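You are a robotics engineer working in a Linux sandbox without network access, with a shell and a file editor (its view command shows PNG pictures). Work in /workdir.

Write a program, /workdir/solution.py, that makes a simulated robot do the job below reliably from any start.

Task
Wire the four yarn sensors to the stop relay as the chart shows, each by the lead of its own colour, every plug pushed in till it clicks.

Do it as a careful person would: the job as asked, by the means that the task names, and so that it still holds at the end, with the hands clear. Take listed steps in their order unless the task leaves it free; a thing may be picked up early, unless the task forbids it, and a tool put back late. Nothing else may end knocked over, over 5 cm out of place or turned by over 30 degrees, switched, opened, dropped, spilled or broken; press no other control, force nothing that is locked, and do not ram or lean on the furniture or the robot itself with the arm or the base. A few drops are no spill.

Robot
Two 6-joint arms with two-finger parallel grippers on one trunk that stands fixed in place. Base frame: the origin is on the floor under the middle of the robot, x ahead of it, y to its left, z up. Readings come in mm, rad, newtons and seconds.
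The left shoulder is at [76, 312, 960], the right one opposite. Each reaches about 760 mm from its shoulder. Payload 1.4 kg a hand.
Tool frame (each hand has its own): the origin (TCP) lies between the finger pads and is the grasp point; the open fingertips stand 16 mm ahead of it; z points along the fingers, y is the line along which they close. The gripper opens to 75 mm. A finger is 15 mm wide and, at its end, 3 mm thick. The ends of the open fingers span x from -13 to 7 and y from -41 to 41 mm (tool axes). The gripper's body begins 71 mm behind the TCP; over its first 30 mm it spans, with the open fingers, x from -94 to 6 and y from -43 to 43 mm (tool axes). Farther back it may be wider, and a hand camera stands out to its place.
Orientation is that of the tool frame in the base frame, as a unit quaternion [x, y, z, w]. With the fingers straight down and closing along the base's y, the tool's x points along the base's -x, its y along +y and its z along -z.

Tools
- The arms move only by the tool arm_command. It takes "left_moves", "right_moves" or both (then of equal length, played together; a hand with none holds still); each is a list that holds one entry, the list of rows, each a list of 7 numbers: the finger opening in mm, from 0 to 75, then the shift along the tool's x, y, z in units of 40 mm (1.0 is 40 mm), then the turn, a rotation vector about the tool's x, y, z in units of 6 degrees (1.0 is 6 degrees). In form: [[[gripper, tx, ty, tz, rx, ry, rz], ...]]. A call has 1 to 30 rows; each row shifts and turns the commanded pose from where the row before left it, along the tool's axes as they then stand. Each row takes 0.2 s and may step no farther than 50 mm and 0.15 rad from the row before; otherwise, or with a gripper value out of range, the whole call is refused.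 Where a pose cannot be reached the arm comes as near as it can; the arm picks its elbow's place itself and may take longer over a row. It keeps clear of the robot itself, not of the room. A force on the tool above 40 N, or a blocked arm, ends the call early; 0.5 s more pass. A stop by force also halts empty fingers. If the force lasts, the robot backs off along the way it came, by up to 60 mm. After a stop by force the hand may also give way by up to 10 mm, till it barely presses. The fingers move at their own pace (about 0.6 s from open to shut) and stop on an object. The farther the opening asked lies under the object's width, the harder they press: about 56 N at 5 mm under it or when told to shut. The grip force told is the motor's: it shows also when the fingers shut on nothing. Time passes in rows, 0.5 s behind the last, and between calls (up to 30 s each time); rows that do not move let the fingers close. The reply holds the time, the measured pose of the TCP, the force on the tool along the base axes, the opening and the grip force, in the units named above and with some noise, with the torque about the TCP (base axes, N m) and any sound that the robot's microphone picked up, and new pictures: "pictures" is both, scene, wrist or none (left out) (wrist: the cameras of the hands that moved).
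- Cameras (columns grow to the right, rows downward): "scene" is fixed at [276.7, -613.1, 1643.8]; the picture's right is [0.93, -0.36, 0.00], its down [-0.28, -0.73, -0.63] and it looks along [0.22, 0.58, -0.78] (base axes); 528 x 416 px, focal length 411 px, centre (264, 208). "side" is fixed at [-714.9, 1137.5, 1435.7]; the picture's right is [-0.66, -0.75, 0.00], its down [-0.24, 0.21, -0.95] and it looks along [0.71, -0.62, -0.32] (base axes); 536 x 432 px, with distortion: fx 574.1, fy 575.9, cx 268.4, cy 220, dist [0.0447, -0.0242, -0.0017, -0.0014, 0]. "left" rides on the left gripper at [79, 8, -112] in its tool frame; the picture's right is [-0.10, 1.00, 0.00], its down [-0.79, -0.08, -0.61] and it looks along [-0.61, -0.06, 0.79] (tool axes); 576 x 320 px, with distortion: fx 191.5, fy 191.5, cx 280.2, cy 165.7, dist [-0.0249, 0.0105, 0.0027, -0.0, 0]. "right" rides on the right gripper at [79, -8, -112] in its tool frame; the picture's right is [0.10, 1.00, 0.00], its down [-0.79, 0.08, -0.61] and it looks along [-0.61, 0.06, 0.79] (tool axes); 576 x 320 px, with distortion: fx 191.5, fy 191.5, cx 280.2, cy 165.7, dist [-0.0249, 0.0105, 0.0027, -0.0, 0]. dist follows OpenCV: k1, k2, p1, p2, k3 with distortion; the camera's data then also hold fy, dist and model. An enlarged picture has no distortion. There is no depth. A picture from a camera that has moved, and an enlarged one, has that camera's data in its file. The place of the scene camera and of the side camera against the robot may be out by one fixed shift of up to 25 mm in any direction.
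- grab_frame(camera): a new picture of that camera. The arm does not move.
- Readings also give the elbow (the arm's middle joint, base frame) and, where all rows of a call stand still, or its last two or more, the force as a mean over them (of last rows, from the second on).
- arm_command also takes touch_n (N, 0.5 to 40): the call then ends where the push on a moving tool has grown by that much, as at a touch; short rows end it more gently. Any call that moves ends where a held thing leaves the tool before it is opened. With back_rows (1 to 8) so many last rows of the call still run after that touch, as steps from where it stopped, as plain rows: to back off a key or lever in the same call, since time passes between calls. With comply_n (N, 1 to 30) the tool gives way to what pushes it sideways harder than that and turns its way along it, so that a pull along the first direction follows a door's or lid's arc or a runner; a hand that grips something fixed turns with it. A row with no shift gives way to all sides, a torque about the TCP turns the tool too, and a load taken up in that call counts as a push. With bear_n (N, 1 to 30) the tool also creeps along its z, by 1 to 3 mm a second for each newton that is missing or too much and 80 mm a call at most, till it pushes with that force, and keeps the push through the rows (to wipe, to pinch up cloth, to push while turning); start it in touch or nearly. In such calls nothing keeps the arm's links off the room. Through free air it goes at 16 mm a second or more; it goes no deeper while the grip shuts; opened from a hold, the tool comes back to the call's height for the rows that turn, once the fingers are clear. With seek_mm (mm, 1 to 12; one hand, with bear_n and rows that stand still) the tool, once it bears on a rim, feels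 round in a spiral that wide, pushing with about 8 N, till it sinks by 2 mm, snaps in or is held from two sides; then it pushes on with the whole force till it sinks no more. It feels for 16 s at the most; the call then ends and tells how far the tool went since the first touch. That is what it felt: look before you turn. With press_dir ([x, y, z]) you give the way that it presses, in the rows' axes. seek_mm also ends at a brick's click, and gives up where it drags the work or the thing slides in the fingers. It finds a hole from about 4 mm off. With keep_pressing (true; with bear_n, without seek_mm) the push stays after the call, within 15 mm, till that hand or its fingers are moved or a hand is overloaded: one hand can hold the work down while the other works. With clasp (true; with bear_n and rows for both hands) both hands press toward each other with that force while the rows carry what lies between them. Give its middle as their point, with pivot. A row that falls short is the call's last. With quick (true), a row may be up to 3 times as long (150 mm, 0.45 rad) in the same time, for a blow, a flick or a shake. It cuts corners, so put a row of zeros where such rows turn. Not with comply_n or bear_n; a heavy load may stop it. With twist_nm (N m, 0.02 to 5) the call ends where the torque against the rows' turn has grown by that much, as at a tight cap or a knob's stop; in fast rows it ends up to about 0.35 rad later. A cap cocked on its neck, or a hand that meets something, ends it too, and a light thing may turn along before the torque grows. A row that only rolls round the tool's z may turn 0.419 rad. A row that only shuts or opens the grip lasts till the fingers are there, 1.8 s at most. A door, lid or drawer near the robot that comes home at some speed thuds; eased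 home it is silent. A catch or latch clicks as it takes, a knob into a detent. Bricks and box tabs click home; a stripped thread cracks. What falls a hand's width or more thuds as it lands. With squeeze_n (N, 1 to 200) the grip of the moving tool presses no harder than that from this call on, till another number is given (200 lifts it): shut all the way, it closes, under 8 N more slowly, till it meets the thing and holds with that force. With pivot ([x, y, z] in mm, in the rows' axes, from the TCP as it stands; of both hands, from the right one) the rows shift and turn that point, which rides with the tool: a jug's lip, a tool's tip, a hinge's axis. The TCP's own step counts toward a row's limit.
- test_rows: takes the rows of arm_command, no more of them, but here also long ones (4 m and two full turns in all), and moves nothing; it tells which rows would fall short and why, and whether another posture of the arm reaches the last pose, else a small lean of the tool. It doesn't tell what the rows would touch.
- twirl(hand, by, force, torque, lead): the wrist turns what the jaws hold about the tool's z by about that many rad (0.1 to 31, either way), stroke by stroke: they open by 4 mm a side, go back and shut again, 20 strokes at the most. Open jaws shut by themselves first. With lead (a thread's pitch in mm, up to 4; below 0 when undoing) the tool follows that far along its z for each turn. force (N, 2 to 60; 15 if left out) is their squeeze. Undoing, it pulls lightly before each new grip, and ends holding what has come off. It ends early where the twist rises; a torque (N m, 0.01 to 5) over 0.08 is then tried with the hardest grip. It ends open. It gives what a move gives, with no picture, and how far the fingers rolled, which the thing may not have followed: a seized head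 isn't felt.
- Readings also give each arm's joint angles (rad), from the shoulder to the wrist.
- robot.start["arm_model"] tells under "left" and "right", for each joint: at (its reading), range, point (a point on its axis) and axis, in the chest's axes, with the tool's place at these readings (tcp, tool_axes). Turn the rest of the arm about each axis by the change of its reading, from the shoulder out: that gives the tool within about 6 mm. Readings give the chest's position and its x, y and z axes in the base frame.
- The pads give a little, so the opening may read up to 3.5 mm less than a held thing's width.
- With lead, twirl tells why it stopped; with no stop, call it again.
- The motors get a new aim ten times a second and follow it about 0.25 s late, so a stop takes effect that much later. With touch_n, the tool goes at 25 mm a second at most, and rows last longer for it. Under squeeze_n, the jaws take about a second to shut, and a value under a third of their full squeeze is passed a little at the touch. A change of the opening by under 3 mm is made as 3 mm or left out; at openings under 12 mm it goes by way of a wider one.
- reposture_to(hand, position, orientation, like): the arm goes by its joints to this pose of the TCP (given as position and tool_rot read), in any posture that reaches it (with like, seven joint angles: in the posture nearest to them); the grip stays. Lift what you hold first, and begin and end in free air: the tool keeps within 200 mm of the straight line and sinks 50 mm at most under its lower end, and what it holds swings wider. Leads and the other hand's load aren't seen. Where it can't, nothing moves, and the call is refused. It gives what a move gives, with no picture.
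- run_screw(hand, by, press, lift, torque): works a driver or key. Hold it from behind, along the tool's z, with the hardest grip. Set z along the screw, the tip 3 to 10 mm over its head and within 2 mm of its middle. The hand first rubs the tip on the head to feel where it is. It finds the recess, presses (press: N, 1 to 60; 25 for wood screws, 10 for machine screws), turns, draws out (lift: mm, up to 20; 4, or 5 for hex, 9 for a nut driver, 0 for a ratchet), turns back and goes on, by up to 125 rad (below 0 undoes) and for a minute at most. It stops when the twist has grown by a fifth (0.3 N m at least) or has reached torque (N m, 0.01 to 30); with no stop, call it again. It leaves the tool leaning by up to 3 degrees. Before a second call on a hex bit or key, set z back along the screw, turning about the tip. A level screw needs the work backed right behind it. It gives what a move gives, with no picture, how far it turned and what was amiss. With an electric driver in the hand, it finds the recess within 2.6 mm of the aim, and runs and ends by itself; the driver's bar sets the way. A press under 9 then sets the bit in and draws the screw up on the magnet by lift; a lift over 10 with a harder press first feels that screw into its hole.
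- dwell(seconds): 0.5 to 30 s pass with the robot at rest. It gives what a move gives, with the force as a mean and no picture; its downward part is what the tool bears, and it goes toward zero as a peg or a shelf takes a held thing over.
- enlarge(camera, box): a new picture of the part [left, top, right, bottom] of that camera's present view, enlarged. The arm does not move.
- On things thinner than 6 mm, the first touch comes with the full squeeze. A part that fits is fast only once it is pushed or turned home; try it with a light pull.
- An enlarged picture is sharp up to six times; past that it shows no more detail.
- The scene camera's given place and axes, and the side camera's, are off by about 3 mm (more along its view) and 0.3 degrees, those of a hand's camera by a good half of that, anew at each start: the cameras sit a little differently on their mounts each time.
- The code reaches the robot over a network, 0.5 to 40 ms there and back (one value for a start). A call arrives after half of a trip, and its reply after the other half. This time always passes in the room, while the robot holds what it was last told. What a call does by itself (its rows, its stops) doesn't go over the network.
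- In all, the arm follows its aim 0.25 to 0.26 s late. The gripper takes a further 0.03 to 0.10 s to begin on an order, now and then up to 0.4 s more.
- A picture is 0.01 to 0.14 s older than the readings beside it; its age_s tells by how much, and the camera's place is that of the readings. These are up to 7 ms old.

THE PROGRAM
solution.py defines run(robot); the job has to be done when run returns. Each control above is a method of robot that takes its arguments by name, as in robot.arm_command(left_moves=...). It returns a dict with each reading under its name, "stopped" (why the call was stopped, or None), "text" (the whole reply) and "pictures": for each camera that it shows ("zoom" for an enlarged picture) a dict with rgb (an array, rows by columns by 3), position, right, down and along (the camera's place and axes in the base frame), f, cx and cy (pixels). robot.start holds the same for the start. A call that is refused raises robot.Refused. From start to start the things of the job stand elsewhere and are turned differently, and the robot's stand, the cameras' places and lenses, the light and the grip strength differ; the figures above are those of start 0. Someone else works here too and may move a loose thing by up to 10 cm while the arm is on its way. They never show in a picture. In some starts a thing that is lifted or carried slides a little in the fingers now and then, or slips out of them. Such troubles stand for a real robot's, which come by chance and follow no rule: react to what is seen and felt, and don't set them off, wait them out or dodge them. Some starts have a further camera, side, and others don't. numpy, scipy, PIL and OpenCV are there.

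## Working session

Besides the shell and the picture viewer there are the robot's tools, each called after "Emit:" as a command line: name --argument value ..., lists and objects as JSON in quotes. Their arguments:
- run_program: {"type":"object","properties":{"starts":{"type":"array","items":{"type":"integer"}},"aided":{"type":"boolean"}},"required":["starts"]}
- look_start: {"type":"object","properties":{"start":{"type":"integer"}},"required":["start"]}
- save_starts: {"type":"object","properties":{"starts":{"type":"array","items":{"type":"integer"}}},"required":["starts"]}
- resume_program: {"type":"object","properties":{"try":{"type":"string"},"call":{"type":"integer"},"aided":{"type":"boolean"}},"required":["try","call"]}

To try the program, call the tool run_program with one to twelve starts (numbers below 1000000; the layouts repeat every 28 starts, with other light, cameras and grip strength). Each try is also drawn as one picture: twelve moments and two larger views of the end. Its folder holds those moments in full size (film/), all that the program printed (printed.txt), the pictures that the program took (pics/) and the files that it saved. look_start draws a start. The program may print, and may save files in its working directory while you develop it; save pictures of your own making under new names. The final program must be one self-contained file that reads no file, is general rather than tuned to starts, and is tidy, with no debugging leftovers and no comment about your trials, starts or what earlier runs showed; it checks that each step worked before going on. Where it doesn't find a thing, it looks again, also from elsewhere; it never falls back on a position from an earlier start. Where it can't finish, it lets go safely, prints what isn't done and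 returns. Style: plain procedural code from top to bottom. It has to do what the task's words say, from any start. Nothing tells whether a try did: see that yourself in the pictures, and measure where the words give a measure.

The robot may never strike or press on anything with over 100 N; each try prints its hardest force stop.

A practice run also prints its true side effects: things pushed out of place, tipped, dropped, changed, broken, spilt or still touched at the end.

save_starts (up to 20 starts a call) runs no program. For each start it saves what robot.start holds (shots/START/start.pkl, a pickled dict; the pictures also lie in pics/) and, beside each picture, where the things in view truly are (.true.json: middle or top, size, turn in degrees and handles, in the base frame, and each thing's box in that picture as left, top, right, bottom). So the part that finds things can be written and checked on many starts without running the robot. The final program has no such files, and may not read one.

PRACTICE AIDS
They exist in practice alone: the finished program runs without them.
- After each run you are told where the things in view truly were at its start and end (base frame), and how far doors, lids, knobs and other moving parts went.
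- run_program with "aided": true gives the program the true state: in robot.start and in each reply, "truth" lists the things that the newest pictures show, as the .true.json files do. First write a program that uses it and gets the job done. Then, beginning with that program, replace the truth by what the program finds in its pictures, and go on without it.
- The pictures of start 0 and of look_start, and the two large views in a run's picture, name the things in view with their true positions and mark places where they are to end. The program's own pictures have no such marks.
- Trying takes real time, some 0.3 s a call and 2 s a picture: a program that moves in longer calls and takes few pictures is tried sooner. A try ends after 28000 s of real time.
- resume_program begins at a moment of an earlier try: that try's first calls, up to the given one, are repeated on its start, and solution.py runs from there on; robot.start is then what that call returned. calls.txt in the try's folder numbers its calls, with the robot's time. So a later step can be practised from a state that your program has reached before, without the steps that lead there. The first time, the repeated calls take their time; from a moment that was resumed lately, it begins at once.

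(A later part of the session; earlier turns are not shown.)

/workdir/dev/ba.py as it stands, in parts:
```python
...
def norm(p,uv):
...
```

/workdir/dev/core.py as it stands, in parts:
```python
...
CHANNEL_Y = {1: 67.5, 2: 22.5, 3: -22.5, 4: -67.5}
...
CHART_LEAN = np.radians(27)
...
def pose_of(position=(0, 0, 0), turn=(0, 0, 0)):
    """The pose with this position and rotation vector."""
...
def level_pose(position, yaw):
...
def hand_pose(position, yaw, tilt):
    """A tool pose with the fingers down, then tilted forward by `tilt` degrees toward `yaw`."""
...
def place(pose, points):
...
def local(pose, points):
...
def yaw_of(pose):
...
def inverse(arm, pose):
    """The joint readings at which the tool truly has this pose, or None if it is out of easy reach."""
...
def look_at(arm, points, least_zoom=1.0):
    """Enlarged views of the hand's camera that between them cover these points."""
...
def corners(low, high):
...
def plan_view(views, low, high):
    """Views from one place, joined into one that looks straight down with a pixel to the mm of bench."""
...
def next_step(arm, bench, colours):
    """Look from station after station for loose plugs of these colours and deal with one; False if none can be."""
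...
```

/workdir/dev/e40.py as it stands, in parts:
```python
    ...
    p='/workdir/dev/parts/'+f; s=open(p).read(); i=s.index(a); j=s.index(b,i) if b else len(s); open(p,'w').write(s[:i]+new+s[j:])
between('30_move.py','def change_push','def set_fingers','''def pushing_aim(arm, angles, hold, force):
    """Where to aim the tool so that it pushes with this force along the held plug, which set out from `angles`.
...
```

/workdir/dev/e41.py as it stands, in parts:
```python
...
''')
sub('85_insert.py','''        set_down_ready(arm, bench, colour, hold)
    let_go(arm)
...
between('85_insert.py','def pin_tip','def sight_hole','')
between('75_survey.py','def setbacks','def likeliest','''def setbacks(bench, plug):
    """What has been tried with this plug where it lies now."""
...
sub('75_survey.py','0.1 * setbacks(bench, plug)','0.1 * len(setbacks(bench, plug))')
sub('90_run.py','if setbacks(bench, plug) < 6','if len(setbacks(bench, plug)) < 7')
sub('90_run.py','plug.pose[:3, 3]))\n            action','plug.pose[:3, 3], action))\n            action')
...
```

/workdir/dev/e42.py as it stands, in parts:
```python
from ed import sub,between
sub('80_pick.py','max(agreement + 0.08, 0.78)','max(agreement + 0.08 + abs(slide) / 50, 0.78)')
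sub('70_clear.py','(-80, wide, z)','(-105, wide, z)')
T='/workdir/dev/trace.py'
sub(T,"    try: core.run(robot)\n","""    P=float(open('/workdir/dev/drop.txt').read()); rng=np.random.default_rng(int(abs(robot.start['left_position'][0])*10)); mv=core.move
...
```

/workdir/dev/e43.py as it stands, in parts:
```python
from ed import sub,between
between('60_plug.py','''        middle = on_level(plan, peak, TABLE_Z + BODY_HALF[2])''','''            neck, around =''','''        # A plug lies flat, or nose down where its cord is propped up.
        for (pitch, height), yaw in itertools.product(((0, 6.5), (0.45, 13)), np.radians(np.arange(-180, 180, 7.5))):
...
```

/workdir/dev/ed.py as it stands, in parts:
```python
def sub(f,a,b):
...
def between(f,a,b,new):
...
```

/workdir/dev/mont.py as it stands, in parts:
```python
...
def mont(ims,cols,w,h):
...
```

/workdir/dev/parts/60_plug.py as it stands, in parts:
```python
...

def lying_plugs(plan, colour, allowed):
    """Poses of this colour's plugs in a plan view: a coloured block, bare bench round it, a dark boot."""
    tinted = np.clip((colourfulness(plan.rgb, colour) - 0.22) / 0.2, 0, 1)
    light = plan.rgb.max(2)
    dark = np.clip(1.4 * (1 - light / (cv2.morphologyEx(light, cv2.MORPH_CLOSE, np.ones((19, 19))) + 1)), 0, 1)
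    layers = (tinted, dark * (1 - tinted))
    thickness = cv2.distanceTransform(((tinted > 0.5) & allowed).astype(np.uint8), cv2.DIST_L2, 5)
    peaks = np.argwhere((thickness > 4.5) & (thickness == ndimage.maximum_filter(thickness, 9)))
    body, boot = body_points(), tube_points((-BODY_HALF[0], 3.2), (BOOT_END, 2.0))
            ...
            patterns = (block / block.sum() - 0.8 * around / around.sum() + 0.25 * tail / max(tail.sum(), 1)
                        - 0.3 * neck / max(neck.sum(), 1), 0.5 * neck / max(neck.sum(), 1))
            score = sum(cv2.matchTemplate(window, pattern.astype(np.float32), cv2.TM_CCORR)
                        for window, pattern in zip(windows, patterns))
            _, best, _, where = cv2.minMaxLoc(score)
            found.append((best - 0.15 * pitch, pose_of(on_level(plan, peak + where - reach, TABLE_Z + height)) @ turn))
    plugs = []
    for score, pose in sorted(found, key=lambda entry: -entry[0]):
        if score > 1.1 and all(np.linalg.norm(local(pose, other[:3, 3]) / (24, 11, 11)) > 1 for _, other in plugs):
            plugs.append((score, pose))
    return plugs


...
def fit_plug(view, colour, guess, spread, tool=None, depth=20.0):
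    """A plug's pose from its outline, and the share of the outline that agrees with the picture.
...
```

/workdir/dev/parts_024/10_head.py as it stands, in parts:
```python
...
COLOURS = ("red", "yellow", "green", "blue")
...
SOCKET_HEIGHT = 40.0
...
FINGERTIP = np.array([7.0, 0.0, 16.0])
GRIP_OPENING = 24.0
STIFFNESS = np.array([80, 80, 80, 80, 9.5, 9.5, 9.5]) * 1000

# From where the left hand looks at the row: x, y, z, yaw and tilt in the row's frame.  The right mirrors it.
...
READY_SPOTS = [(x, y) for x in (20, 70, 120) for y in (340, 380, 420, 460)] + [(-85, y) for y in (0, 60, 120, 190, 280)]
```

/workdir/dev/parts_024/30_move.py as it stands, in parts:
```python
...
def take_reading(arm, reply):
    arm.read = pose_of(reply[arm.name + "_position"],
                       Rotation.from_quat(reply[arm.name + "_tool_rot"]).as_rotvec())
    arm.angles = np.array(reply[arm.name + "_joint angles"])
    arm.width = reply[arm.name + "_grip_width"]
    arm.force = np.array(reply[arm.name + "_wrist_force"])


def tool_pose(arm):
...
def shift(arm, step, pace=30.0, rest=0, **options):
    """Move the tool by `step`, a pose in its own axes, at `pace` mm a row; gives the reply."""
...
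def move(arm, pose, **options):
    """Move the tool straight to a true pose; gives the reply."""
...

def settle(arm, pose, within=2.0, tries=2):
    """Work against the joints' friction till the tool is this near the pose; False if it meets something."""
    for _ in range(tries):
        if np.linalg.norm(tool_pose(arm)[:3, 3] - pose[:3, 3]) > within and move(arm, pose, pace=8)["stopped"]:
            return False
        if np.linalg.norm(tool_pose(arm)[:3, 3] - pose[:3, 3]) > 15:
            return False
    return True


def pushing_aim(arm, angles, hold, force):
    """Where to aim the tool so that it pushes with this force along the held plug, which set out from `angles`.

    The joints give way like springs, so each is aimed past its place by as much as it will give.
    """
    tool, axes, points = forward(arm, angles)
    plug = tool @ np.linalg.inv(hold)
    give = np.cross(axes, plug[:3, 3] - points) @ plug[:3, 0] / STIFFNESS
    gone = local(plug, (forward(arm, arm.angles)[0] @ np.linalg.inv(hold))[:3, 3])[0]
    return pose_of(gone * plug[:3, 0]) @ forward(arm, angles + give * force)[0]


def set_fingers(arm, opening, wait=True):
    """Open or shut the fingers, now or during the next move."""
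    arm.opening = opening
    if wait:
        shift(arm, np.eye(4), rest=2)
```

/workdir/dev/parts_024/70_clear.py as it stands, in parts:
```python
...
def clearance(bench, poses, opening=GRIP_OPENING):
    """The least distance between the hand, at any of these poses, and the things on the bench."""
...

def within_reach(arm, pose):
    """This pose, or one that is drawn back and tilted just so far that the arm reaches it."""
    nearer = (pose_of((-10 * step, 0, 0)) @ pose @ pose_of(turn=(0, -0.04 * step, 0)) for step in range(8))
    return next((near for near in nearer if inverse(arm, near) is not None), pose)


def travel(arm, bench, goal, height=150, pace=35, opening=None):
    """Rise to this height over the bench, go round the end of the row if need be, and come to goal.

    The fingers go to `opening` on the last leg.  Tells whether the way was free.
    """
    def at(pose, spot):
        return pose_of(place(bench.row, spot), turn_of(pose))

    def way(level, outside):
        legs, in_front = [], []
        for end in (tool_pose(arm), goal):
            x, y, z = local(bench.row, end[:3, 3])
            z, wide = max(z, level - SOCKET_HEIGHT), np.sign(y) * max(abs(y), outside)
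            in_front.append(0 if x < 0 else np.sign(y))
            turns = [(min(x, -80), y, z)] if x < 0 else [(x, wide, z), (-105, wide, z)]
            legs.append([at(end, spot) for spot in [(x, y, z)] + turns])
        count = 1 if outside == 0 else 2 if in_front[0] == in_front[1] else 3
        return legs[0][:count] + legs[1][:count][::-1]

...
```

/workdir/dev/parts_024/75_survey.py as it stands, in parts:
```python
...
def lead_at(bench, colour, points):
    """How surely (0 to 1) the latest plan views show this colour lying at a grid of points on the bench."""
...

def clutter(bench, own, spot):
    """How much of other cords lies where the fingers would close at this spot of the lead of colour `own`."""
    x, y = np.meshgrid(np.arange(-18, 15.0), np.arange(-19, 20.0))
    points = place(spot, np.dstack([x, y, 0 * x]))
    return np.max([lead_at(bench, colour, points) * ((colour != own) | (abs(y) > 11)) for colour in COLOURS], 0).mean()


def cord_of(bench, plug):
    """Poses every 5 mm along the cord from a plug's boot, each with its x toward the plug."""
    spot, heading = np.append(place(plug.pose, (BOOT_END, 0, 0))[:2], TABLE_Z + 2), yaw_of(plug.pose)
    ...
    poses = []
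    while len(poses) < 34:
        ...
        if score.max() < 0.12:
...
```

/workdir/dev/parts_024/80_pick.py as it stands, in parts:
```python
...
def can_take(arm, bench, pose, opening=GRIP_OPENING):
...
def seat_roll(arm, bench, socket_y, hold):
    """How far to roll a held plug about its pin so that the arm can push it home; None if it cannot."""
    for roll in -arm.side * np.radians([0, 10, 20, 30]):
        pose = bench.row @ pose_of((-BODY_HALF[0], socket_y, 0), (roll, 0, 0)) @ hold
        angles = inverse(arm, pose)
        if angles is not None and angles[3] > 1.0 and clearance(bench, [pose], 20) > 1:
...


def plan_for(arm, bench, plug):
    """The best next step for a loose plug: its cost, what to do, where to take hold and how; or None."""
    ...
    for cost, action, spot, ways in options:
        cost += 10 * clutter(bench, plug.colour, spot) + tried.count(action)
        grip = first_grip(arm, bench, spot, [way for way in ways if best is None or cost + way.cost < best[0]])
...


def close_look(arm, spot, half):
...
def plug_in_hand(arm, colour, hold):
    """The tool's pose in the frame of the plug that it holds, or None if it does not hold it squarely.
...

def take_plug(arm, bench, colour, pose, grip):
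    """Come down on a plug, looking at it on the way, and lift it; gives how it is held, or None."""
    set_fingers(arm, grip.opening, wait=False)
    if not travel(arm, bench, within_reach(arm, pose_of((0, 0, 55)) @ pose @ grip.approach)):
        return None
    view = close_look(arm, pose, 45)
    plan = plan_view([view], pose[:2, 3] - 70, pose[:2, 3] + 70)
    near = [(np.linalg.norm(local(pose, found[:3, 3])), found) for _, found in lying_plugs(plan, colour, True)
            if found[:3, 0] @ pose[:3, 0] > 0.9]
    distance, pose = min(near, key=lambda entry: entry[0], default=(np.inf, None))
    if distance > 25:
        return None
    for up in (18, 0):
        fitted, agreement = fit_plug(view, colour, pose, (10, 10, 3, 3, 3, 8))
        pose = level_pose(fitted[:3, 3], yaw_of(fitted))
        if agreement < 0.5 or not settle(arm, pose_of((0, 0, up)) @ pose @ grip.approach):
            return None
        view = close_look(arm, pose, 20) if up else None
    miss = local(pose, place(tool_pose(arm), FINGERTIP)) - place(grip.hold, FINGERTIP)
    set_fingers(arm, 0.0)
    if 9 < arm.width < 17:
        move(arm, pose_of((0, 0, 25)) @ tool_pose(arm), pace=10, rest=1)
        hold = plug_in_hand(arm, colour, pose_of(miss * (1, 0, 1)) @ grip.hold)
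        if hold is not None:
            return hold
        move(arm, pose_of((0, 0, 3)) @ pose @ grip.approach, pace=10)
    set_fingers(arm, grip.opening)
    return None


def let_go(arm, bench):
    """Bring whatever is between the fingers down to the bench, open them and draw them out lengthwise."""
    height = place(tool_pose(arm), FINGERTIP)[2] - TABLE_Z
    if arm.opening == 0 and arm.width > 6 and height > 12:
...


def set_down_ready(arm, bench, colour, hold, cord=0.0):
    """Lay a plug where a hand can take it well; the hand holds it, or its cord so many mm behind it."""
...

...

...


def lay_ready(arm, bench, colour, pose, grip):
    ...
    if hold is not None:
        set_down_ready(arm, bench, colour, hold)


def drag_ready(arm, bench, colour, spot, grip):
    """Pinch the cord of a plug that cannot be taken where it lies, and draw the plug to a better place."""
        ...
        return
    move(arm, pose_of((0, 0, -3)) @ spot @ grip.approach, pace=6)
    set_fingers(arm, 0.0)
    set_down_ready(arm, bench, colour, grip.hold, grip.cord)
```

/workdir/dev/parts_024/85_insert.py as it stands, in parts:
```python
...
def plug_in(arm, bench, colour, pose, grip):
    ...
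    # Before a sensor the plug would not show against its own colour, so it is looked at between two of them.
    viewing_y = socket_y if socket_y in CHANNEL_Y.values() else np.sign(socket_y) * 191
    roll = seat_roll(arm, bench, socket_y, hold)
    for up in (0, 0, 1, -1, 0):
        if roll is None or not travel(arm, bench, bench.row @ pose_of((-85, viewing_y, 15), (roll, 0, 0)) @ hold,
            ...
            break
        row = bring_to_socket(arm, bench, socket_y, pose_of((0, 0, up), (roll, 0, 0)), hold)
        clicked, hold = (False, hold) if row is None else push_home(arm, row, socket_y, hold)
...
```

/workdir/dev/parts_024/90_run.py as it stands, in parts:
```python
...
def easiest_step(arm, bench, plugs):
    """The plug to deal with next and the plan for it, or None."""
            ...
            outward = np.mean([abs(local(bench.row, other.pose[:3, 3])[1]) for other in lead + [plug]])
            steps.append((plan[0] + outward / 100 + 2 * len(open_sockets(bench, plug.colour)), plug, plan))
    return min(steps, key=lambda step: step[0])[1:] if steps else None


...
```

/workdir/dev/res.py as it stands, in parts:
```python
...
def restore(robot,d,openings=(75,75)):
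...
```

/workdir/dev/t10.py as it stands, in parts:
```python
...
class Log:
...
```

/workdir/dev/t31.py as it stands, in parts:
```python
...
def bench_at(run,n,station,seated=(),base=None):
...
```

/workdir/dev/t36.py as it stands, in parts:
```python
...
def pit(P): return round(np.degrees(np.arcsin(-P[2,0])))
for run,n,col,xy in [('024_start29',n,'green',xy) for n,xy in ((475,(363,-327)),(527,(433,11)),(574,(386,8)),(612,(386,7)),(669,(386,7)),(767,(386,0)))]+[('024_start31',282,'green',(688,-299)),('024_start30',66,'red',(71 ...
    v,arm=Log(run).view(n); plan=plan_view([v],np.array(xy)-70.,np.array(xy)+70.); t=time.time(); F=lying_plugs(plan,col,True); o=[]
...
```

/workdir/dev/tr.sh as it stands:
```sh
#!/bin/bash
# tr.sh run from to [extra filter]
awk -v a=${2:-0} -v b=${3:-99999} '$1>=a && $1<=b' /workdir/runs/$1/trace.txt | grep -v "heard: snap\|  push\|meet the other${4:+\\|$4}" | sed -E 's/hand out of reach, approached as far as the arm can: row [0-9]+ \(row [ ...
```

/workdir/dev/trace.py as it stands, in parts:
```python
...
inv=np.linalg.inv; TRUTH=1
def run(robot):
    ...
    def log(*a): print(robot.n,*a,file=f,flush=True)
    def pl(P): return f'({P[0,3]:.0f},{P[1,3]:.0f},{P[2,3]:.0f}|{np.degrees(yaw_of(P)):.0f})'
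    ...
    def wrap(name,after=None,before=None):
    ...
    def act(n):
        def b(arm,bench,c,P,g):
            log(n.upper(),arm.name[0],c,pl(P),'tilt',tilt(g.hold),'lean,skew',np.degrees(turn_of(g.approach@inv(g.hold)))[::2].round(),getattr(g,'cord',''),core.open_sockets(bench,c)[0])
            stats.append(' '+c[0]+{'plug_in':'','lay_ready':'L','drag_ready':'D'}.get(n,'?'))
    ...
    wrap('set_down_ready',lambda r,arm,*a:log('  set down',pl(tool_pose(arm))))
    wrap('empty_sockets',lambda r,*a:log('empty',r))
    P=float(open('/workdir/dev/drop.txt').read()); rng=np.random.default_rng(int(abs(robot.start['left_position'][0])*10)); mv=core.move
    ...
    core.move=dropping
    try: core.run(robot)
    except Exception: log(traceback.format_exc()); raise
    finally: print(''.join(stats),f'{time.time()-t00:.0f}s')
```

```bash
cd /workdir/dev && cat > e44.py <<'EOF'
from ed import sub,between
between('80_pick.py','def take_plug','def let_go','''def take_plug(arm, bench, colour, pose, grip):
    """Come down on a plug, looking at it on the way, and lift it; gives how it was gripped, or None."""
    def room(pose):
        return min(clearance(bench, [pose @ grip.approach], grip.opening), 0)

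    set_fingers(arm, grip.opening, wait=False)
    if not travel(arm, bench, within_reach(arm, pose_of((0, 0, 55)) @ pose @ grip.approach)):
        return None
    view = close_look(arm, pose, 45)
    plan = plan_view([view], pose[:2, 3] - 70, pose[:2, 3] + 70)
    near = [(np.linalg.norm(local(pose, found[:3, 3])), found) for _, found in lying_plugs(plan, colour, True, 1.0)
            if found[:3, 1] @ pose[:3, 1] > 0.9]
    distance, pose = min(near, key=lambda entry: entry[0], default=(np.inf, None))
    if distance > 25:
        return None
    for up in (18, 0):
        fitted, agreement = fit_plug(view, colour, pose, (10, 10, 4, 5, 8, 8))
        dip = np.arcsin(-fitted[2, 0]) * (fitted[2, 0] < -0.12)
        pose = max((level_pose(fitted[:3, 3], yaw_of(fitted)) @ pose_of(turn=(0, share * dip, 0))
                    for share in (1, 0.5, 0)), key=room)
        if agreement < 0.5 or not settle(arm, pose_of((0, 0, up)) @ pose @ grip.approach):
            return None
        view = close_look(arm, pose, 20) if up else None
    miss = local(pose, place(tool_pose(arm), FINGERTIP)) - place(grip.hold, FINGERTIP)
    set_fingers(arm, 0.0)
    if not 9 < arm.width < 17:
        let_go(arm, bench)
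        return None
    move(arm, pose_of((0, 0, 25)) @ tool_pose(arm), pace=10, rest=1)
    return pose_of(miss * (1, 0, 1)) @ grip.hold


''')
between('80_pick.py','def set_down_ready','def drag_ready','''def set_down_ready(arm, bench, grip):
    """Lay the plug that is held by this grip where a hand can take it well."""
    held = np.linalg.inv(bench.row) @ tool_pose(arm) @ np.linalg.inv(grip.hold) @ pose_of((grip.cord, 0, 0))

    def drawback(spot):
        way = np.linalg.norm(spot[:2, 3] - held[:2, 3])
        return abs(way - 60) / 120 + clutter(bench, None, bench.row @ spot) / 3 + (spot[0, 3] < 0)

    spots = [pose_of((x, arm.side * y, 9 - SOCKET_HEIGHT)) for x, y in READY_SPOTS if x - grip.cord > -160]
    for share, spot in itertools.product((0, 0.25, 0.45, 0.65, 1), sorted(spots, key=drawback)):
        pose = bench.row @ spot @ level_pose((-grip.cord, 0, 0), share * yaw_of(held)) @ grip.hold
        if can_take(arm, bench, pose):
            travel(arm, bench, pose, 40 if grip.cord else 60, pace=18)
            break
    let_go(arm, bench)


def lay_ready(arm, bench, colour, pose, grip):
    """Take a plug that lies awkwardly and lay it down better."""
    if take_plug(arm, bench, colour, pose, grip) is not None:
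        set_down_ready(arm, bench, grip)


''')
sub('80_pick.py','''    set_fingers(arm, 0.0)
    set_down_ready(arm, bench, colour, grip.hold, grip.cord)''','''    set_fingers(arm, CORD_PINCH)
    set_down_ready(arm, bench, grip)''')
sub('10_head.py','GRIP_OPENING = 24.0\n','GRIP_OPENING = 24.0\nCORD_PINCH = 2.0\n')
sub('80_pick.py','cost += 10 * clutter(','cost += clutter(')
sub('80_pick.py','''None if it cannot."""
    for roll in''','''None if it cannot."""
    if hold is None or hold[0, 2] > np.sin(np.radians(52)):
        return None
    for roll in''')
between('75_survey.py','def clutter','def cord_of','''def clutter(bench, own, spot):
    """The cost of other cords where the fingers would close at this spot of the lead of colour `own`."""
    x, y = np.meshgrid(np.arange(-18, 19.0), np.arange(-19, 20.0))
    points = place(spot, np.dstack([x, y, 0 * x]))
    others = np.max([lead_at(bench, colour, points) * ((colour != own) | (abs(y) > 11)) for colour in COLOURS], 0)
    return 35 * np.mean(others * np.where(abs(y) < 15, 1, 0.4))


''')
sub('90_run.py','outward / 100 + 2 * len','outward / 100 + 3.5 * len')
sub('60_plug.py','def lying_plugs(plan, colour, allowed):','def lying_plugs(plan, colour, allowed, least=1.1):')
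sub('60_plug.py','if score > 1.1 and','if score > least and')
between('85_insert.py','''    roll = seat_roll(arm, bench, socket_y, hold)
    for up in''','''        row = bring_to''','''    hold = plug_in_hand(arm, colour, hold)
    roll = seat_roll(arm, bench, socket_y, hold)
    for up in (0, 0, 1, -1, 0):
        if roll is None or not travel(arm, bench, bench.row @ pose_of((-85, viewing_y, 15), (roll, 0, 0)) @ hold,
                                      75, pace=18):
            break
        hold = plug_in_hand(arm, colour, hold)
        roll = seat_roll(arm, bench, socket_y, hold)
        if roll is None:
            break
''')
sub('85_insert.py','set_down_ready(arm, bench, colour, hold)','set_down_ready(arm, bench, grip)')
between('30_move.py','def settle','def pushing_aim','''def settle(arm, pose):
    """Work against the joints' friction till the tool is at the pose; False if it meets something."""
    def miss():
        return np.linalg.norm(tool_pose(arm)[:3, 3] - pose[:3, 3])

    for within in (2, 2, 4, 6):
        if miss() > within and move(arm, pose, pace=8)["stopped"]:
            return False
    return miss() < 12


''')
between('70_clear.py','def within_reach','def travel','''def within_reach(arm, pose):
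    """This pose, or one that is drawn back and tilted just so far that the arm need not stretch for it."""
    for step in range(10):
        nearer = pose_of((-8 * step, 0, 0)) @ pose @ pose_of(turn=(0, -0.03 * step, 0))
        angles = inverse(arm, nearer)
        if angles is not None and angles[3] > 0.45:
            return nearer
    return pose


''')
sub('/workdir/dev/trace.py',"    wrap('empty_sockets'","    wrap('set_fingers',lambda r,arm,o,**k:0<o<5 and log('  pinch',arm.width,robot.last[arm.name+'_grip_force']))\n    wrap('empty_sockets'")
sub('/workdir/dev/trace.py',"TRUTH=1","TRUTH=0")
EOF
python3 e44.py; bash build.sh; python3 - <<'EOF'
from t31 import *
for run,n,st,se in (('024_start29',254,0,()),('024_start29',296,0,(-154,)),('024_start29',336,0,(-154,-228)),('023_start21',41,0,()),('024_start30',63,0,())):
    try: L,arm,b,plugs=bench_at(run,n,st,se)
    except Exception as e: print(run,n,repr(e)); continue
    o=[]
    for p in plugs:
        r=plan_for(arm,b,p); o.append(f'{p.colour[0]}{pl(p.pose)} c{clutter(b,p.colour,p.pose):.1f} '+(f'{r[1].__name__[0]}{r[3].cord:.0f}={r[0]:.1f}' if r else 'None'))
    s=easiest_step(arm,b,plugs); print(n,o,'->',s[0].colour,pl(s[0].pose))
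EOF
```

```text
254 ['g(730,-394|23) c0.0 d40=2.6', 'g(714,-352|23) c0.0 p0=0.3', 'b(659,-418|-7) c1.3 p0=1.3', 'b(650,-463|-7) c1.6 p0=1.6'] -> green (714,-352|23)
296 ['g(724,-403|-0) c0.0 d40=3.5', 'b(651,-465|-7) c0.0 p0=0.0', 'b(653,-400|-0) c3.4 p0=3.4'] -> green (724,-403|-0)
336 ['g(723,-403|-0) c0.0 d40=2.3', 'b(648,-401|7) c2.9 p0=2.9'] -> green (723,-403|-0)
41 ['r(572,369|7) c2.0 d50=1.9', 'r(569,414|-0) c3.8 d80=2.1', 'y(630,406|7) c0.0 p0=0.0', 'y(656,365|7) c0.0 p0=0.0'] -> yellow (656,365|7)
63 ['r(710,311|30) c0.0 p0=0.1', 'r(690,352|30) c0.0 p0=0.1', 'y(653,217|-23) c1.5 p0=1.5', 'y(673,261|-23) c3.5 d40=1.9'] -> red (710,311|30)
```

Emit:
run_program --starts '[29,32,34,40]'

```text
start 29: the program ran to its end; ended at 505 s after 428 calls; force stops 0; side effects: none; picture: runs/025_start29/film.png
truly, at the start (base frame, mm): red lead middle [492.0, 422.0, 742.0]; red plug middle [627.0, 442.0, 746.0], turned -91.0 degrees; red plug middle [626.0, 396.0, 746.0], turned -91.0 degrees; yellow lead middle [468.0, 230.0, 742.0]; yellow plug middle [575.0, 312.0, 746.0], turned -56.0 degrees; yellow plug middle [601.0, 274.0, 746.0], turned -56.0 degrees; green lead middle [600.0, -426.0, 745.0]; green plug middle [715.0, -356.0, 746.0], turned -69.0 degrees; green plug middle [732.0, -399.0, 746.0], turned -69.0 degrees; blue lead middle [521.0, -422.0, 742.0]; blue plug middle [658.0, -421.0, 746.0], turned -99.0 degrees; blue plug middle [651.0, -466.0, 746.0], turned -99.0 degrees
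truly, at the end (base frame, mm): red lead middle [367.0, 79.0, 756.0]; red plug middle [475.0, -27.0, 780.0], turned -90.0 degrees; red plug middle [475.0, 178.0, 780.0], turned -90.0 degrees; yellow lead middle [419.0, -13.0, 759.0]; yellow plug middle [474.0, 104.0, 780.0], turned -90.0 degrees; yellow plug middle [474.0, -117.0, 780.0], turned -91.0 degrees; green lead middle [375.0, -101.0, 758.0]; green plug middle [474.0, -204.0, 779.0], turned -90.0 degrees; green plug middle [474.0, 17.0, 780.0], turned -89.0 degrees; blue lead middle [367.0, -178.0, 756.0]; blue plug middle [474.0, -278.0, 779.0], turned -90.0 degrees; blue plug middle [474.0, -72.0, 779.0], turned -91.0 degrees
Wired, all plugs clicked: red to 2, yellow to 4, green to 1, blue to 3
 y+16 y+16 rv r+13 rv r+19 g+13 gD! g+13 b+13 b+13 974s

start 32: the program ran to its end; ended at 621 s after 542 calls; force stops 0; side effects: none; picture: runs/025_start32/film.png
truly, at the start (base frame, mm): red lead middle [484.0, 416.0, 742.0]; red plug middle [619.0, 391.0, 746.0], turned -110.0 degrees; red plug middle [603.0, 347.0, 746.0], turned -110.0 degrees; yellow lead middle [641.0, 226.0, 742.0]; yellow plug middle [765.0, 273.0, 746.0], turned -69.0 degrees; yellow plug middle [781.0, 230.0, 746.0], turned -69.0 degrees; green lead middle [428.0, -428.0, 742.0]; green plug middle [536.0, -345.0, 746.0], turned -62.0 degrees; green plug middle [558.0, -385.0, 746.0], turned -62.0 degrees; blue lead middle [480.0, -516.0, 742.0]; blue plug middle [604.0, -459.0, 746.0], turned -75.0 degrees; blue plug middle [616.0, -503.0, 746.0], turned -75.0 degrees
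truly, at the end (base frame, mm): red lead middle [373.0, 70.0, 756.0]; red plug middle [474.0, -27.0, 779.0], turned -90.0 degrees; red plug middle [474.0, 178.0, 779.0], turned -89.0 degrees; yellow lead middle [369.0, 8.0, 755.0]; yellow plug middle [474.0, -117.0, 780.0], turned -93.0 degrees; yellow plug middle [474.0, 104.0, 780.0], turned -90.0 degrees; green lead middle [370.0, -95.0, 759.0]; green plug middle [475.0, -204.0, 780.0], turned -90.0 degrees; green plug middle [475.0, 17.0, 780.0], turned -89.0 degrees; blue lead middle [367.0, -177.0, 757.0]; blue plug middle [474.0, -278.0, 779.0], turned -90.0 degrees; blue plug middle [475.0, -73.0, 780.0], turned -90.0 degrees
Wired, all plugs clicked: red to 2, yellow to 4, green to 1, blue to 3
 r+13 rv rv yD yD yD yv yv y+13 y+13 r+13 g+13 g+13 b+13 b+16 1150s

start 34: the program ran to its end; ended at 639 s after 539 calls; force stops 0; side effects: none; picture: runs/025_start34/film.png
truly, at the start (base frame, mm): red lead middle [614.0, 400.0, 742.0]; red plug middle [744.0, 429.0, 746.0], turned -80.0 degrees; red plug middle [752.0, 384.0, 746.0], turned -80.0 degrees; yellow lead middle [466.0, 352.0, 742.0]; yellow plug middle [602.0, 364.0, 746.0], turned -94.0 degrees; yellow plug middle [599.0, 318.0, 746.0], turned -94.0 degrees; green lead middle [539.0, -281.0, 742.0]; green plug middle [670.0, -241.0, 746.0], turned -83.0 degrees; green plug middle [676.0, -287.0, 746.0], turned -83.0 degrees; blue lead middle [461.0, -364.0, 742.0]; blue plug middle [598.0, -361.0, 746.0], turned -98.0 degrees; blue plug middle [592.0, -406.0, 746.0], turned -98.0 degrees
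truly, at the end (base frame, mm): red lead middle [460.0, 198.0, 775.0]; red plug middle [474.0, 278.0, 780.0], turned -90.0 degrees; red plug middle [475.0, 72.0, 780.0], turned -159.0 degrees; yellow lead middle [385.0, 99.0, 753.0]; yellow plug middle [474.0, -17.0, 779.0], turned -91.0 degrees; yellow plug middle [474.0, 204.0, 780.0], turned -89.0 degrees; green lead middle [415.0, 8.0, 758.0]; green plug middle [474.0, 117.0, 780.0], turned -88.0 degrees; green plug middle [474.0, -104.0, 780.0], turned -90.0 degrees; blue lead middle [385.0, -78.0, 767.0]; blue plug middle [474.0, 27.0, 780.0], turned -89.0 degrees; blue plug middle [474.0, -178.0, 780.0], turned -91.0 degrees
Wired, all plugs clicked: red to 2, yellow to 4, green to 1, blue to 3
 y+16 yv y+16 rD rD r+16 rD! r+16 gv g+13 g+13 bv b+13 bv bD b+13 1247s

start 40: the program ran to its end; ended at 773 s after 614 calls; force stops 0; side effects: none; picture: runs/025_start40/film.png
truly, at the start (base frame, mm): red lead middle [637.0, 382.0, 742.0]; red plug middle [757.0, 420.0, 746.0], turned -64.0 degrees; red plug middle [777.0, 378.0, 746.0], turned -64.0 degrees; yellow lead middle [421.0, 344.0, 742.0]; yellow plug middle [558.0, 353.0, 746.0], turned -96.0 degrees; yellow plug middle [553.0, 308.0, 746.0], turned -96.0 degrees; green lead middle [612.0, -229.0, 743.0]; green plug middle [731.0, -209.0, 746.0], turned -91.0 degrees; green plug middle [730.0, -255.0, 746.0], turned -91.0 degrees; blue lead middle [577.0, -319.0, 742.0]; blue plug middle [708.0, -357.0, 746.0], turned -116.0 degrees; blue plug middle [688.0, -399.0, 746.0], turned -116.0 degrees
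truly, at the end (base frame, mm): red lead middle [469.0, 137.0, 782.0]; red plug middle [474.0, 228.0, 780.0], turned -90.0 degrees; red plug middle [474.0, 23.0, 779.0], turned 90.0 degrees; yellow lead middle [369.0, 48.0, 755.0]; yellow plug middle [474.0, -67.0, 779.0], turned -91.0 degrees; yellow plug middle [474.0, 154.0, 780.0], turned -90.0 degrees; green lead middle [458.0, -73.0, 775.0]; green plug middle [473.0, 67.0, 781.0], turned -89.0 degrees; green plug middle [475.0, -154.0, 780.0], turned -90.0 degrees; blue lead middle [371.0, -124.0, 755.0]; blue plug middle [474.0, -228.0, 779.0], turned -91.0 degrees; blue plug middle [475.0, -23.0, 780.0], turned -89.0 degrees
Wired, all plugs clicked: red to 2, yellow to 4, green to 1, blue to 3
 y+13 yD yD! yD yD!! y+13 rD! r+13 rD r-25v r+16 bv b+13 b+16 gD g+13 gD g-25+25 1557s
```

```bash
cd /workdir; for r in 29 32 34 40; do echo == $r; dev/tr.sh 025_start$r 0 999 "  plan \|\[\]\|   fit\|approach\|hand \|touch\|survey\|row (\|chart\|empty" | sed 's/tilt //; s/lean,skew //; s/_READY//; s/the commanded pose is now the measured one//; s/stopped in row//; s/(hand on something outside)//' | cut -c1-140; grep "stopped in" runs/025_start$r/trace.txt | sed 's/the commanded pose is now the measured one//' | cut -c1-170; done
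```

```text
== 29
41 PLUG_IN l yellow (574,313|38) 36 [0. 0.] 0.0 154.0
83 PLUG_IN l yellow (598,276|30) 36 [ -0. -12.] 0.0 -67.5
122 PLUG_IN l red (627,397|-0) 36 [0. 0.] 0.0 228.0
136   TEST DROP (453,396,818|-2) 0.0
144 PLUG_IN l red (469,311|-75) 36 [0. 0.] 0.0 228.0
184 PLUG_IN l red (614,431|30) 36 [0. 0.] 0.0 22.5
200   TEST DROP (492,420,819|34) 0.0
208 PLUG_IN l red (505,423|38) 36 [0. 0.] 0.0 22.5
251 PLUG_IN r green (714,-353|23) 42 [  0. -22.] 0.0 -154.0
292 DRAG r green (686,-406,742|7) 44 [0. 0.] 40.0 67.5
299     ! [' 2 (right hand): the held thing left the tool; '] (675,-408,755|8) [0.8 0.3 0.2] 3.1
299   pinch 3.1 5.4
304   set down (525,-430,794|-0)
310 PLUG_IN r green (611,-436|-15) 36 [0. 0.] 0.0 67.5
348 PLUG_IN r blue (649,-396|-0) 36 [0. 0.] 0.0 -228.0
387 PLUG_IN r blue (647,-464|-7) 36 [0. 0.] 0.0 -22.5
299     ! ['stopped in row 2 (right hand): the held thing left the tool; '] (675,-408,755|8) [0.8 0.3 0.2] 3.1
== 32
41 PLUG_IN l red (603,342|-23) 36 [0. 0.] 0.0 228.0
79 PLUG_IN l red (614,386|15) 36 [0. 0.] 0.0 22.5
93   TEST DROP (587,384,817|14) 0.0
101 PLUG_IN l red (602,380|15) 36 [0. 0.] 0.0 22.5
115   TEST DROP (392,26,817|2) 0.0
128 DRAG l yellow (722,209,742|10) 44 [0. 0.] 60.0 154.0
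136   pinch 2.2 0.0
142   set down (507,289,793|-0)
153 DRAG l yellow (726,258,742|20) 44 [0. 0.] 40.0 154.0
161   pinch 1.9 0.0
168   set down (528,288,794|-0)
179 DRAG l yellow (718,209,742|10) 44 [0. 0.] 65.0 154.0
186   pinch 3.0 4.7
192   set down (502,289,793|-0)
203 PLUG_IN l yellow (614,289|15) 36 [0. 0.] 0.0 154.0
216   TEST DROP (601,284,793|16) 0.0
229 PLUG_IN l yellow (634,270|7) 36 [0. 0.] 0.0 154.0
245   TEST DROP (394,139,810|-0) 0.0
258 PLUG_IN l yellow (412,122|-38) 36 [0. 0.] 0.0 154.0
299 PLUG_IN l yellow (678,291|15) 36 [0. 0.] 0.0 -67.5
348 PLUG_IN l red (443,24|-53) 36 [0. 0.] 0.0 22.5
387 PLUG_IN r green (538,-344|30) 36 [0. 0.] 0.0 -154.0
426 PLUG_IN r green (558,-385|7) 36 [0. 0.] 0.0 67.5
464 PLUG_IN r blue (605,-461|15) 36 [0. 0.] 0.0 -228.0
502 PLUG_IN r blue (610,-502|-23) 36 [0. 0.] 0.0 -22.5
== 34
41 PLUG_IN l yellow (601,317|-7) 36 [  0. -22.] 0.0 154.0
82 PLUG_IN l yellow (570,366|-23) 36 [0. 0.] 0.0 -67.5
98   TEST DROP (390,279,815|-16) 0.0
111 PLUG_IN l yellow (412,281|-15) 36 [0. 0.] 0.0 -67.5
149 DRAG l red (713,376,742|12) 44 [0. 0.] 40.0 228.0
157   pinch 1.7 0.1
162   set down (532,470,792|-1)
168 DRAG l red (705,421,742|7) 44 [0. 0.] 40.0 228.0
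175   pinch 3.1 8.7
180   set down (531,471,794|-0)
186 PLUG_IN l red (623,480|23) 36 [0. 0.] 0.0 228.0
225 DRAG l red (685,381,742|-5) 35 [0. 0.] 65.0 22.5
233     ! [' 2 (left hand): the held thing left the tool; '] (676,380,757|-5) [-5.6 -0.3  0.5] 2.9
233   pinch 2.9 6.5
238   set down (512,431,798|-0)
244 PLUG_IN l red (615,421|-15) 36 [0. 0.] 0.0 22.5
285 PLUG_IN r green (668,-240|7) 36 [0. 0.] 0.0 -154.0
299     ! ['heard: thud'] (654,-243,817|7) [ 1.1 -0.1  0.2] 20.2
300   TEST DROP (654,-244,817|7) 0.0
308 PLUG_IN r green (674,-287|7) 36 [0. 0.] 0.0 -154.0
346 PLUG_IN r green (628,-253|-7) 36 [0. 0.] 0.0 67.5
385 PLUG_IN r blue (596,-361|-7) 36 [0. 0.] 0.0 -228.0
397   TEST DROP (581,-362,812|-10) 0.0
405 PLUG_IN r blue (591,-404|-7) 36 [0. 0.] 0.0 -228.0
443 PLUG_IN r blue (554,-339|-53) 36 [0. 0.] 0.0 -22.5
458   TEST DROP (395,27,814|-0) 0.0
476 DRAG r blue (326,-48,742|-42) 25 [0. 0.] 170.0 -22.5
482   pinch 3.1 7.6
487   set down (312,-287,802|-1)
498 PLUG_IN r blue (361,-91,753|82) 36 [0. 0.] 0.0 -22.5
233     ! ['stopped in row 2 (left hand): the held thing left the tool; '] (676,380,757|-5) [-5.6 -0.3  0.5] 2.9
== 40
41 PLUG_IN l yellow (557,300|-7) 36 [0. 0.] 0.0 154.0
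81 DRAG l yellow (510,356,742|-4) 25 [0. 0.] 50.0 -67.5
87   pinch 3.1 9.8
92   set down (536,379,797|0)
98 DRAG l yellow (529,351,742|9) 25 [0. 0.] 80.0 -67.5
104     ! [' 3 (left hand): the held thing left the tool; '] (525,348,759|9) [ 0.4 -0.2  0.1] 2.1
104   pinch 2.1 0.1
109   set down (504,458,798|-0)
115 DRAG l yellow (512,386,742|20) 25 [0. 0.] 70.0 -67.5
121   pinch 3.1 5.6
126   set down (515,457,796|0)
132 DRAG l yellow (514,391,742|23) 25 [0. 0.] 65.0 -67.5
139     ! [' 3 (left hand): the held thing left the tool; '] (511,390,759|22) [ 0.7 -0.6  0.6] 1.3
139   pinch 1.3 52.1
140     ! [' 2 (left hand): the held thing left the tool; '] (508,390,764|22) [-0.3 -1.3  0.3] 0.0
142   set down (490,384,804|22)
148 PLUG_IN l yellow (574,414|23) 36 [0. 0.] 0.0 -67.5
186 DRAG l red (715,396,742|23) 44 [0. 0.] 40.0 228.0
193     ! [' 1 (left hand): the held thing left the tool; '] (706,392,756|23) [-0.5 -0.5  0.1] 3.1
193   pinch 3.1 5.3
198   set down (528,458,793|-0)
204 PLUG_IN l red (624,468|53) 36 [0. 0.] 0.0 228.0
244 DRAG l red (699,365,742|16) 44 [0. 0.] 40.0 22.5
251   pinch 3.1 6.0
256   set down (529,378,794|-0)
262 PLUG_IN l red (613,374|-7) 36 [0. 0.] 0.0 22.5
303   TEST DROP (397,20,816|-1) 0.0
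321 PLUG_IN l red (403,38|98) 29 [  0. -32.] 0.0 22.5
361 PLUG_IN r blue (706,-355|-23) 42 [0. 0.] 0.0 -228.0
377   TEST DROP (468,-351,819|-26) 0.0
385 PLUG_IN r blue (510,-303|30) 36 [0. 0.] 0.0 -228.0
426 PLUG_IN r blue (645,-394|-15) 36 [0. 0.] 0.0 -22.5
465 DRAG r green (680,-258,742|24) 44 [0. 0.] 50.0 -154.0
472   pinch 3.1 5.6
478   set down (515,-341,794|-1)
484 PLUG_IN r green (608,-365|-15) 36 [0. 0.] 0.0 -154.0
522 DRAG r green (691,-206,742|-12) 44 [ 0. 50.] 40.0 67.5
529   pinch 3.1 6.0
535   set down (524,-342,793|-0)
541 PLUG_IN r green (618,-366|-38) 36 [ 0. 12.] 0.0 67.5
104     ! ['stopped in row 3 (left hand): the held thing left the tool; '] (525,348,759|9) [ 0.4 -0.2  0.1] 2.1
139     ! ['stopped in row 3 (left hand): the held thing left the tool; '] (511,390,759|22) [ 0.7 -0.6  0.6] 1.3
140     ! ['stopped in row 2 (left hand): the held thing left the tool; '] (508,390,764|22) [-0.3 -1.3  0.3] 0.0
193     ! ['stopped in row 1 (left hand): the held thing left the tool; '] (706,392,756|23) [-0.5 -0.5  0.1] 3.1
```

```bash
cd /workdir/dev; grep "touch\|  push" ../runs/025_start40/trace.txt | awk '($1>280 && $1<303) || $1>541' | cut -c1-200;  python3 - <<'EOF'
from t10 import *
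ims=[]
for run,ns in (('025_start40',('p81','p132','p244','p262',284,298,'p522','p541',563,572,597)),('025_start34',('p225','p244',268,'e1')),('025_start40',('e0',))):
    L=Log(run); E=[n for n in range(1,len(L.I)) if L.I[n][1]=='enlarge']
    for n in ns:
        if str(n)[0]=='p': im=cv2.imread(f'{L.d}/plan{int(n[1:]):04d}.jpg'); im=cv2.copyMakeBorder(im,0,0,0,220,0)
        else:
            if str(n)[0]=='e': n=E[-1-int(n[1])]
            while L.I[n][1]!='enlarge': n-=1
            im=L.view(n)[0].rgb[::-1,::-1,::-1].copy()
        cv2.putText(im,f'{run[-2:]} {n}',(3,20),0,0.7,(0,255,255),2); ims.append(cv2.resize(im,(460,256),interpolation=cv2.INTER_AREA))
cv2.imwrite('v/a.png',mont(ims,4,460,256))
EOF
```

```text
297   push 0.0[-0,0,0] 3:2.3[-1,-3,1] 9:4.3[-10,1,-0] 13:5.9[-16,3,2] 16:7.4[-18,3,2] 19:8.4[-20,2,0] 21:9.0[-25,3,2] 23:9.4[-26,1,0] 25:9.7[-32,5,2] 0: [-4.  2.  2.]
297   touch 4h(1.0,0.5,-0.6) False 25
577   push 0.0[-3,-2,0] 3:5.0[-1,1,0] 9:10.4[-8,1,1] 13:13.5[-19,-6,1] 16:14.6[-19,-4,0] 19:17.0[-21,-2,-0] 21:18.2[-25,-4,3] 23:18.2[-25,-1,3] 25:18.8[-22,1,2] 0: [-3. -2.  2.]
577   touch 3(5.0,0.0,0.9) False 25
604   push 0.0[-2,-2,0] 3:1.4[-4,-1,0] 9:6.8[-10,-3,1] 13:9.1[-13,-1,-1] 16:10.7[-17,-3,1] 19:11.2[-24,-7,1] 21:12.9[-23,-4,0] 23:14.3[-30,-8,2] 25:15.4[-26,-1,1] 0: [-4. -1.  2.]
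604   touch 3(1.5,0.3,-0.9) True 25
```

View /workdir/dev/v/a.png

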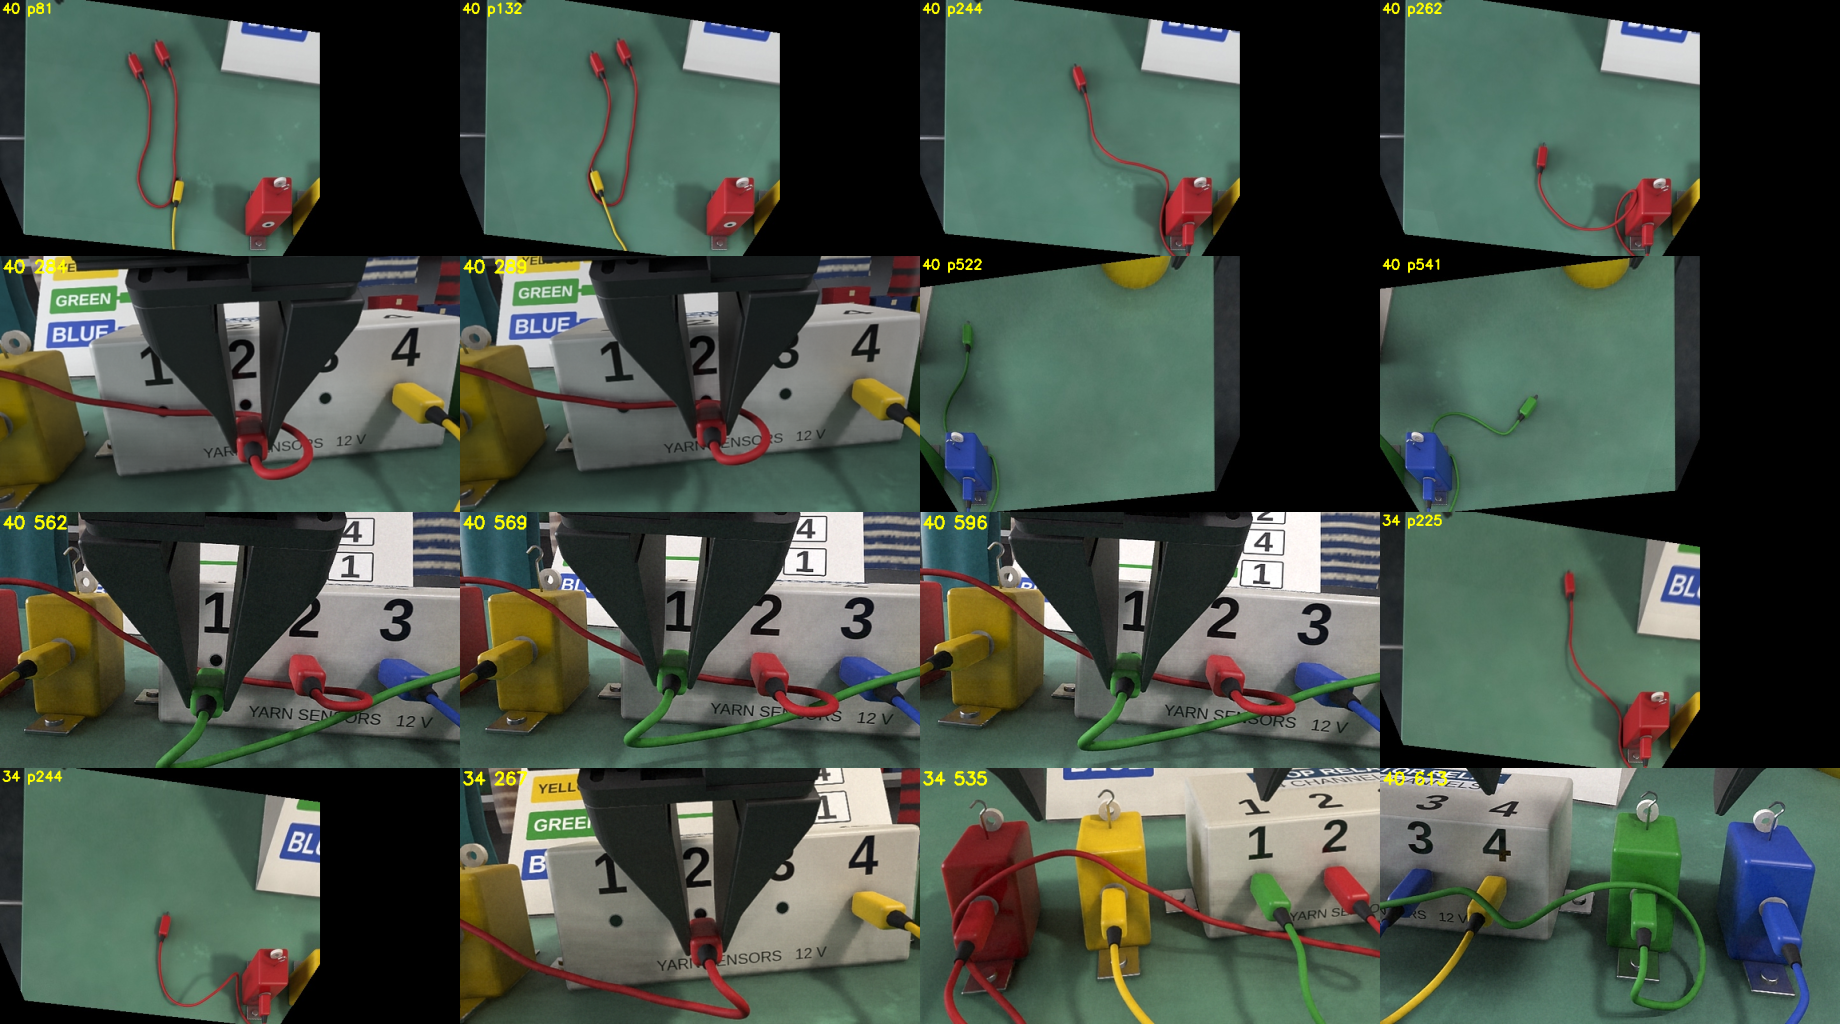

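```bash
cd /workdir/dev && cat > e45.py <<'EOF'
from ed import sub,between
sub('70_clear.py','def travel(arm, bench, goal, height=150, pace=35, opening=None):','def travel(arm, bench, goal, height=150, pace=35, opening=None, arch=0):')
sub('70_clear.py','''    The fingers go to `opening` on the last leg.  Tells whether the way was free.''','''    Before the row the way lies higher by `arch`, so that a cord trails below the plug and not across its pin.
    The fingers go to `opening` on the last leg.  Tells whether the way was free.''')
sub('70_clear.py','[(min(x, -80), y, z)] if x < 0 else [(x, wide, z), (-105, wide, z)]','[(min(x, -80 - arch / 2), y, z + arch)] if x < 0 else [(x, wide, z), (-105, wide, z + arch)]')
sub('85_insert.py','''        if roll is None or not travel(arm, bench, bench.row @ pose_of((-85, viewing_y, 15), (roll, 0, 0)) @ hold,
                                      75, pace=18):''','''        if roll is None or not travel(arm, bench, bench.row @ pose_of((-85, viewing_y, 15), (roll, 0, 0)) @ hold,
                                      75, pace=18, arch=arch):''')
sub('85_insert.py','''    viewing_y = socket_y if socket_y in CHANNEL_Y.values() else np.sign(socket_y) * 191''','''    viewing_y, arch = (socket_y, 100) if socket_y in CHANNEL_Y.values() else (np.sign(socket_y) * 191, 0)''')
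sub('80_pick.py','''    move(arm, pose_of((0, 0, -3)) @ spot @ grip.approach, pace=6)
    set_fingers(arm, CORD_PINCH)
    set_down_ready(arm, bench, grip)''','''    for down in (4, 7, 10):
        move(arm, pose_of((0, 0, -down)) @ spot @ grip.approach, pace=6)
        set_fingers(arm, CORD_PINCH)
        if arm.squeeze > 2:
            set_down_ready(arm, bench, grip)
            return
        set_fingers(arm, grip.opening)''')
sub('30_move.py','''    arm.force = np.array(reply[arm.name + "_wrist_force"])''','''    arm.squeeze = reply[arm.name + "_grip_force"]
    arm.force = np.array(reply[arm.name + "_wrist_force"])''')
sub('30_move.py','''    if wait:
        shift(arm, np.eye(4), rest=2)''','''    if wait and shift(arm, np.eye(4), rest=2)["stopped"]:
        shift(arm, np.eye(4), rest=2)''')
sub('/workdir/dev/trace.py',"    try: core.run(robot)\n","""    def resumed():
        import re
        run,name,col,seated=open('/workdir/dev/resume.txt').read().split(); arms,row=restore(robot,run); arm=arms[name=='right']
        c=[float(x) for x in re.findall(r'-?\\d+',re.search(r'chart (\\(.*?\\))',open(f'/workdir/runs/{run}/trace.txt').read()).group(1))]
        b=SimpleNamespace(row=row,chart=level_pose(c[:3],np.radians(c[3]))@pose_of(turn=(0,CHART_LEAN,0)),wiring=dict(red=2,yellow=4,green=1,blue=3),seated=set(eval(seated)),tried=[],plans=[])
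        for c in col.split(','): core.next_step(arm,b,[c])
        core.travel(arm,b,row@hand_pose((-90,arm.side*110,200),0,12),opening=75.); core.look_at(arm,place(row,corners((-190,-90*arm.side,-40),(30,300*arm.side,0))))
    try: resumed() if robot.start['clock']>1 else core.run(robot)
""")
EOF
python3 e45.py; bash build.sh; echo 0 > drop.txt; echo "025_start40 left red 154,-67.5,228" > resume.txt
```

```text
(no output)
```

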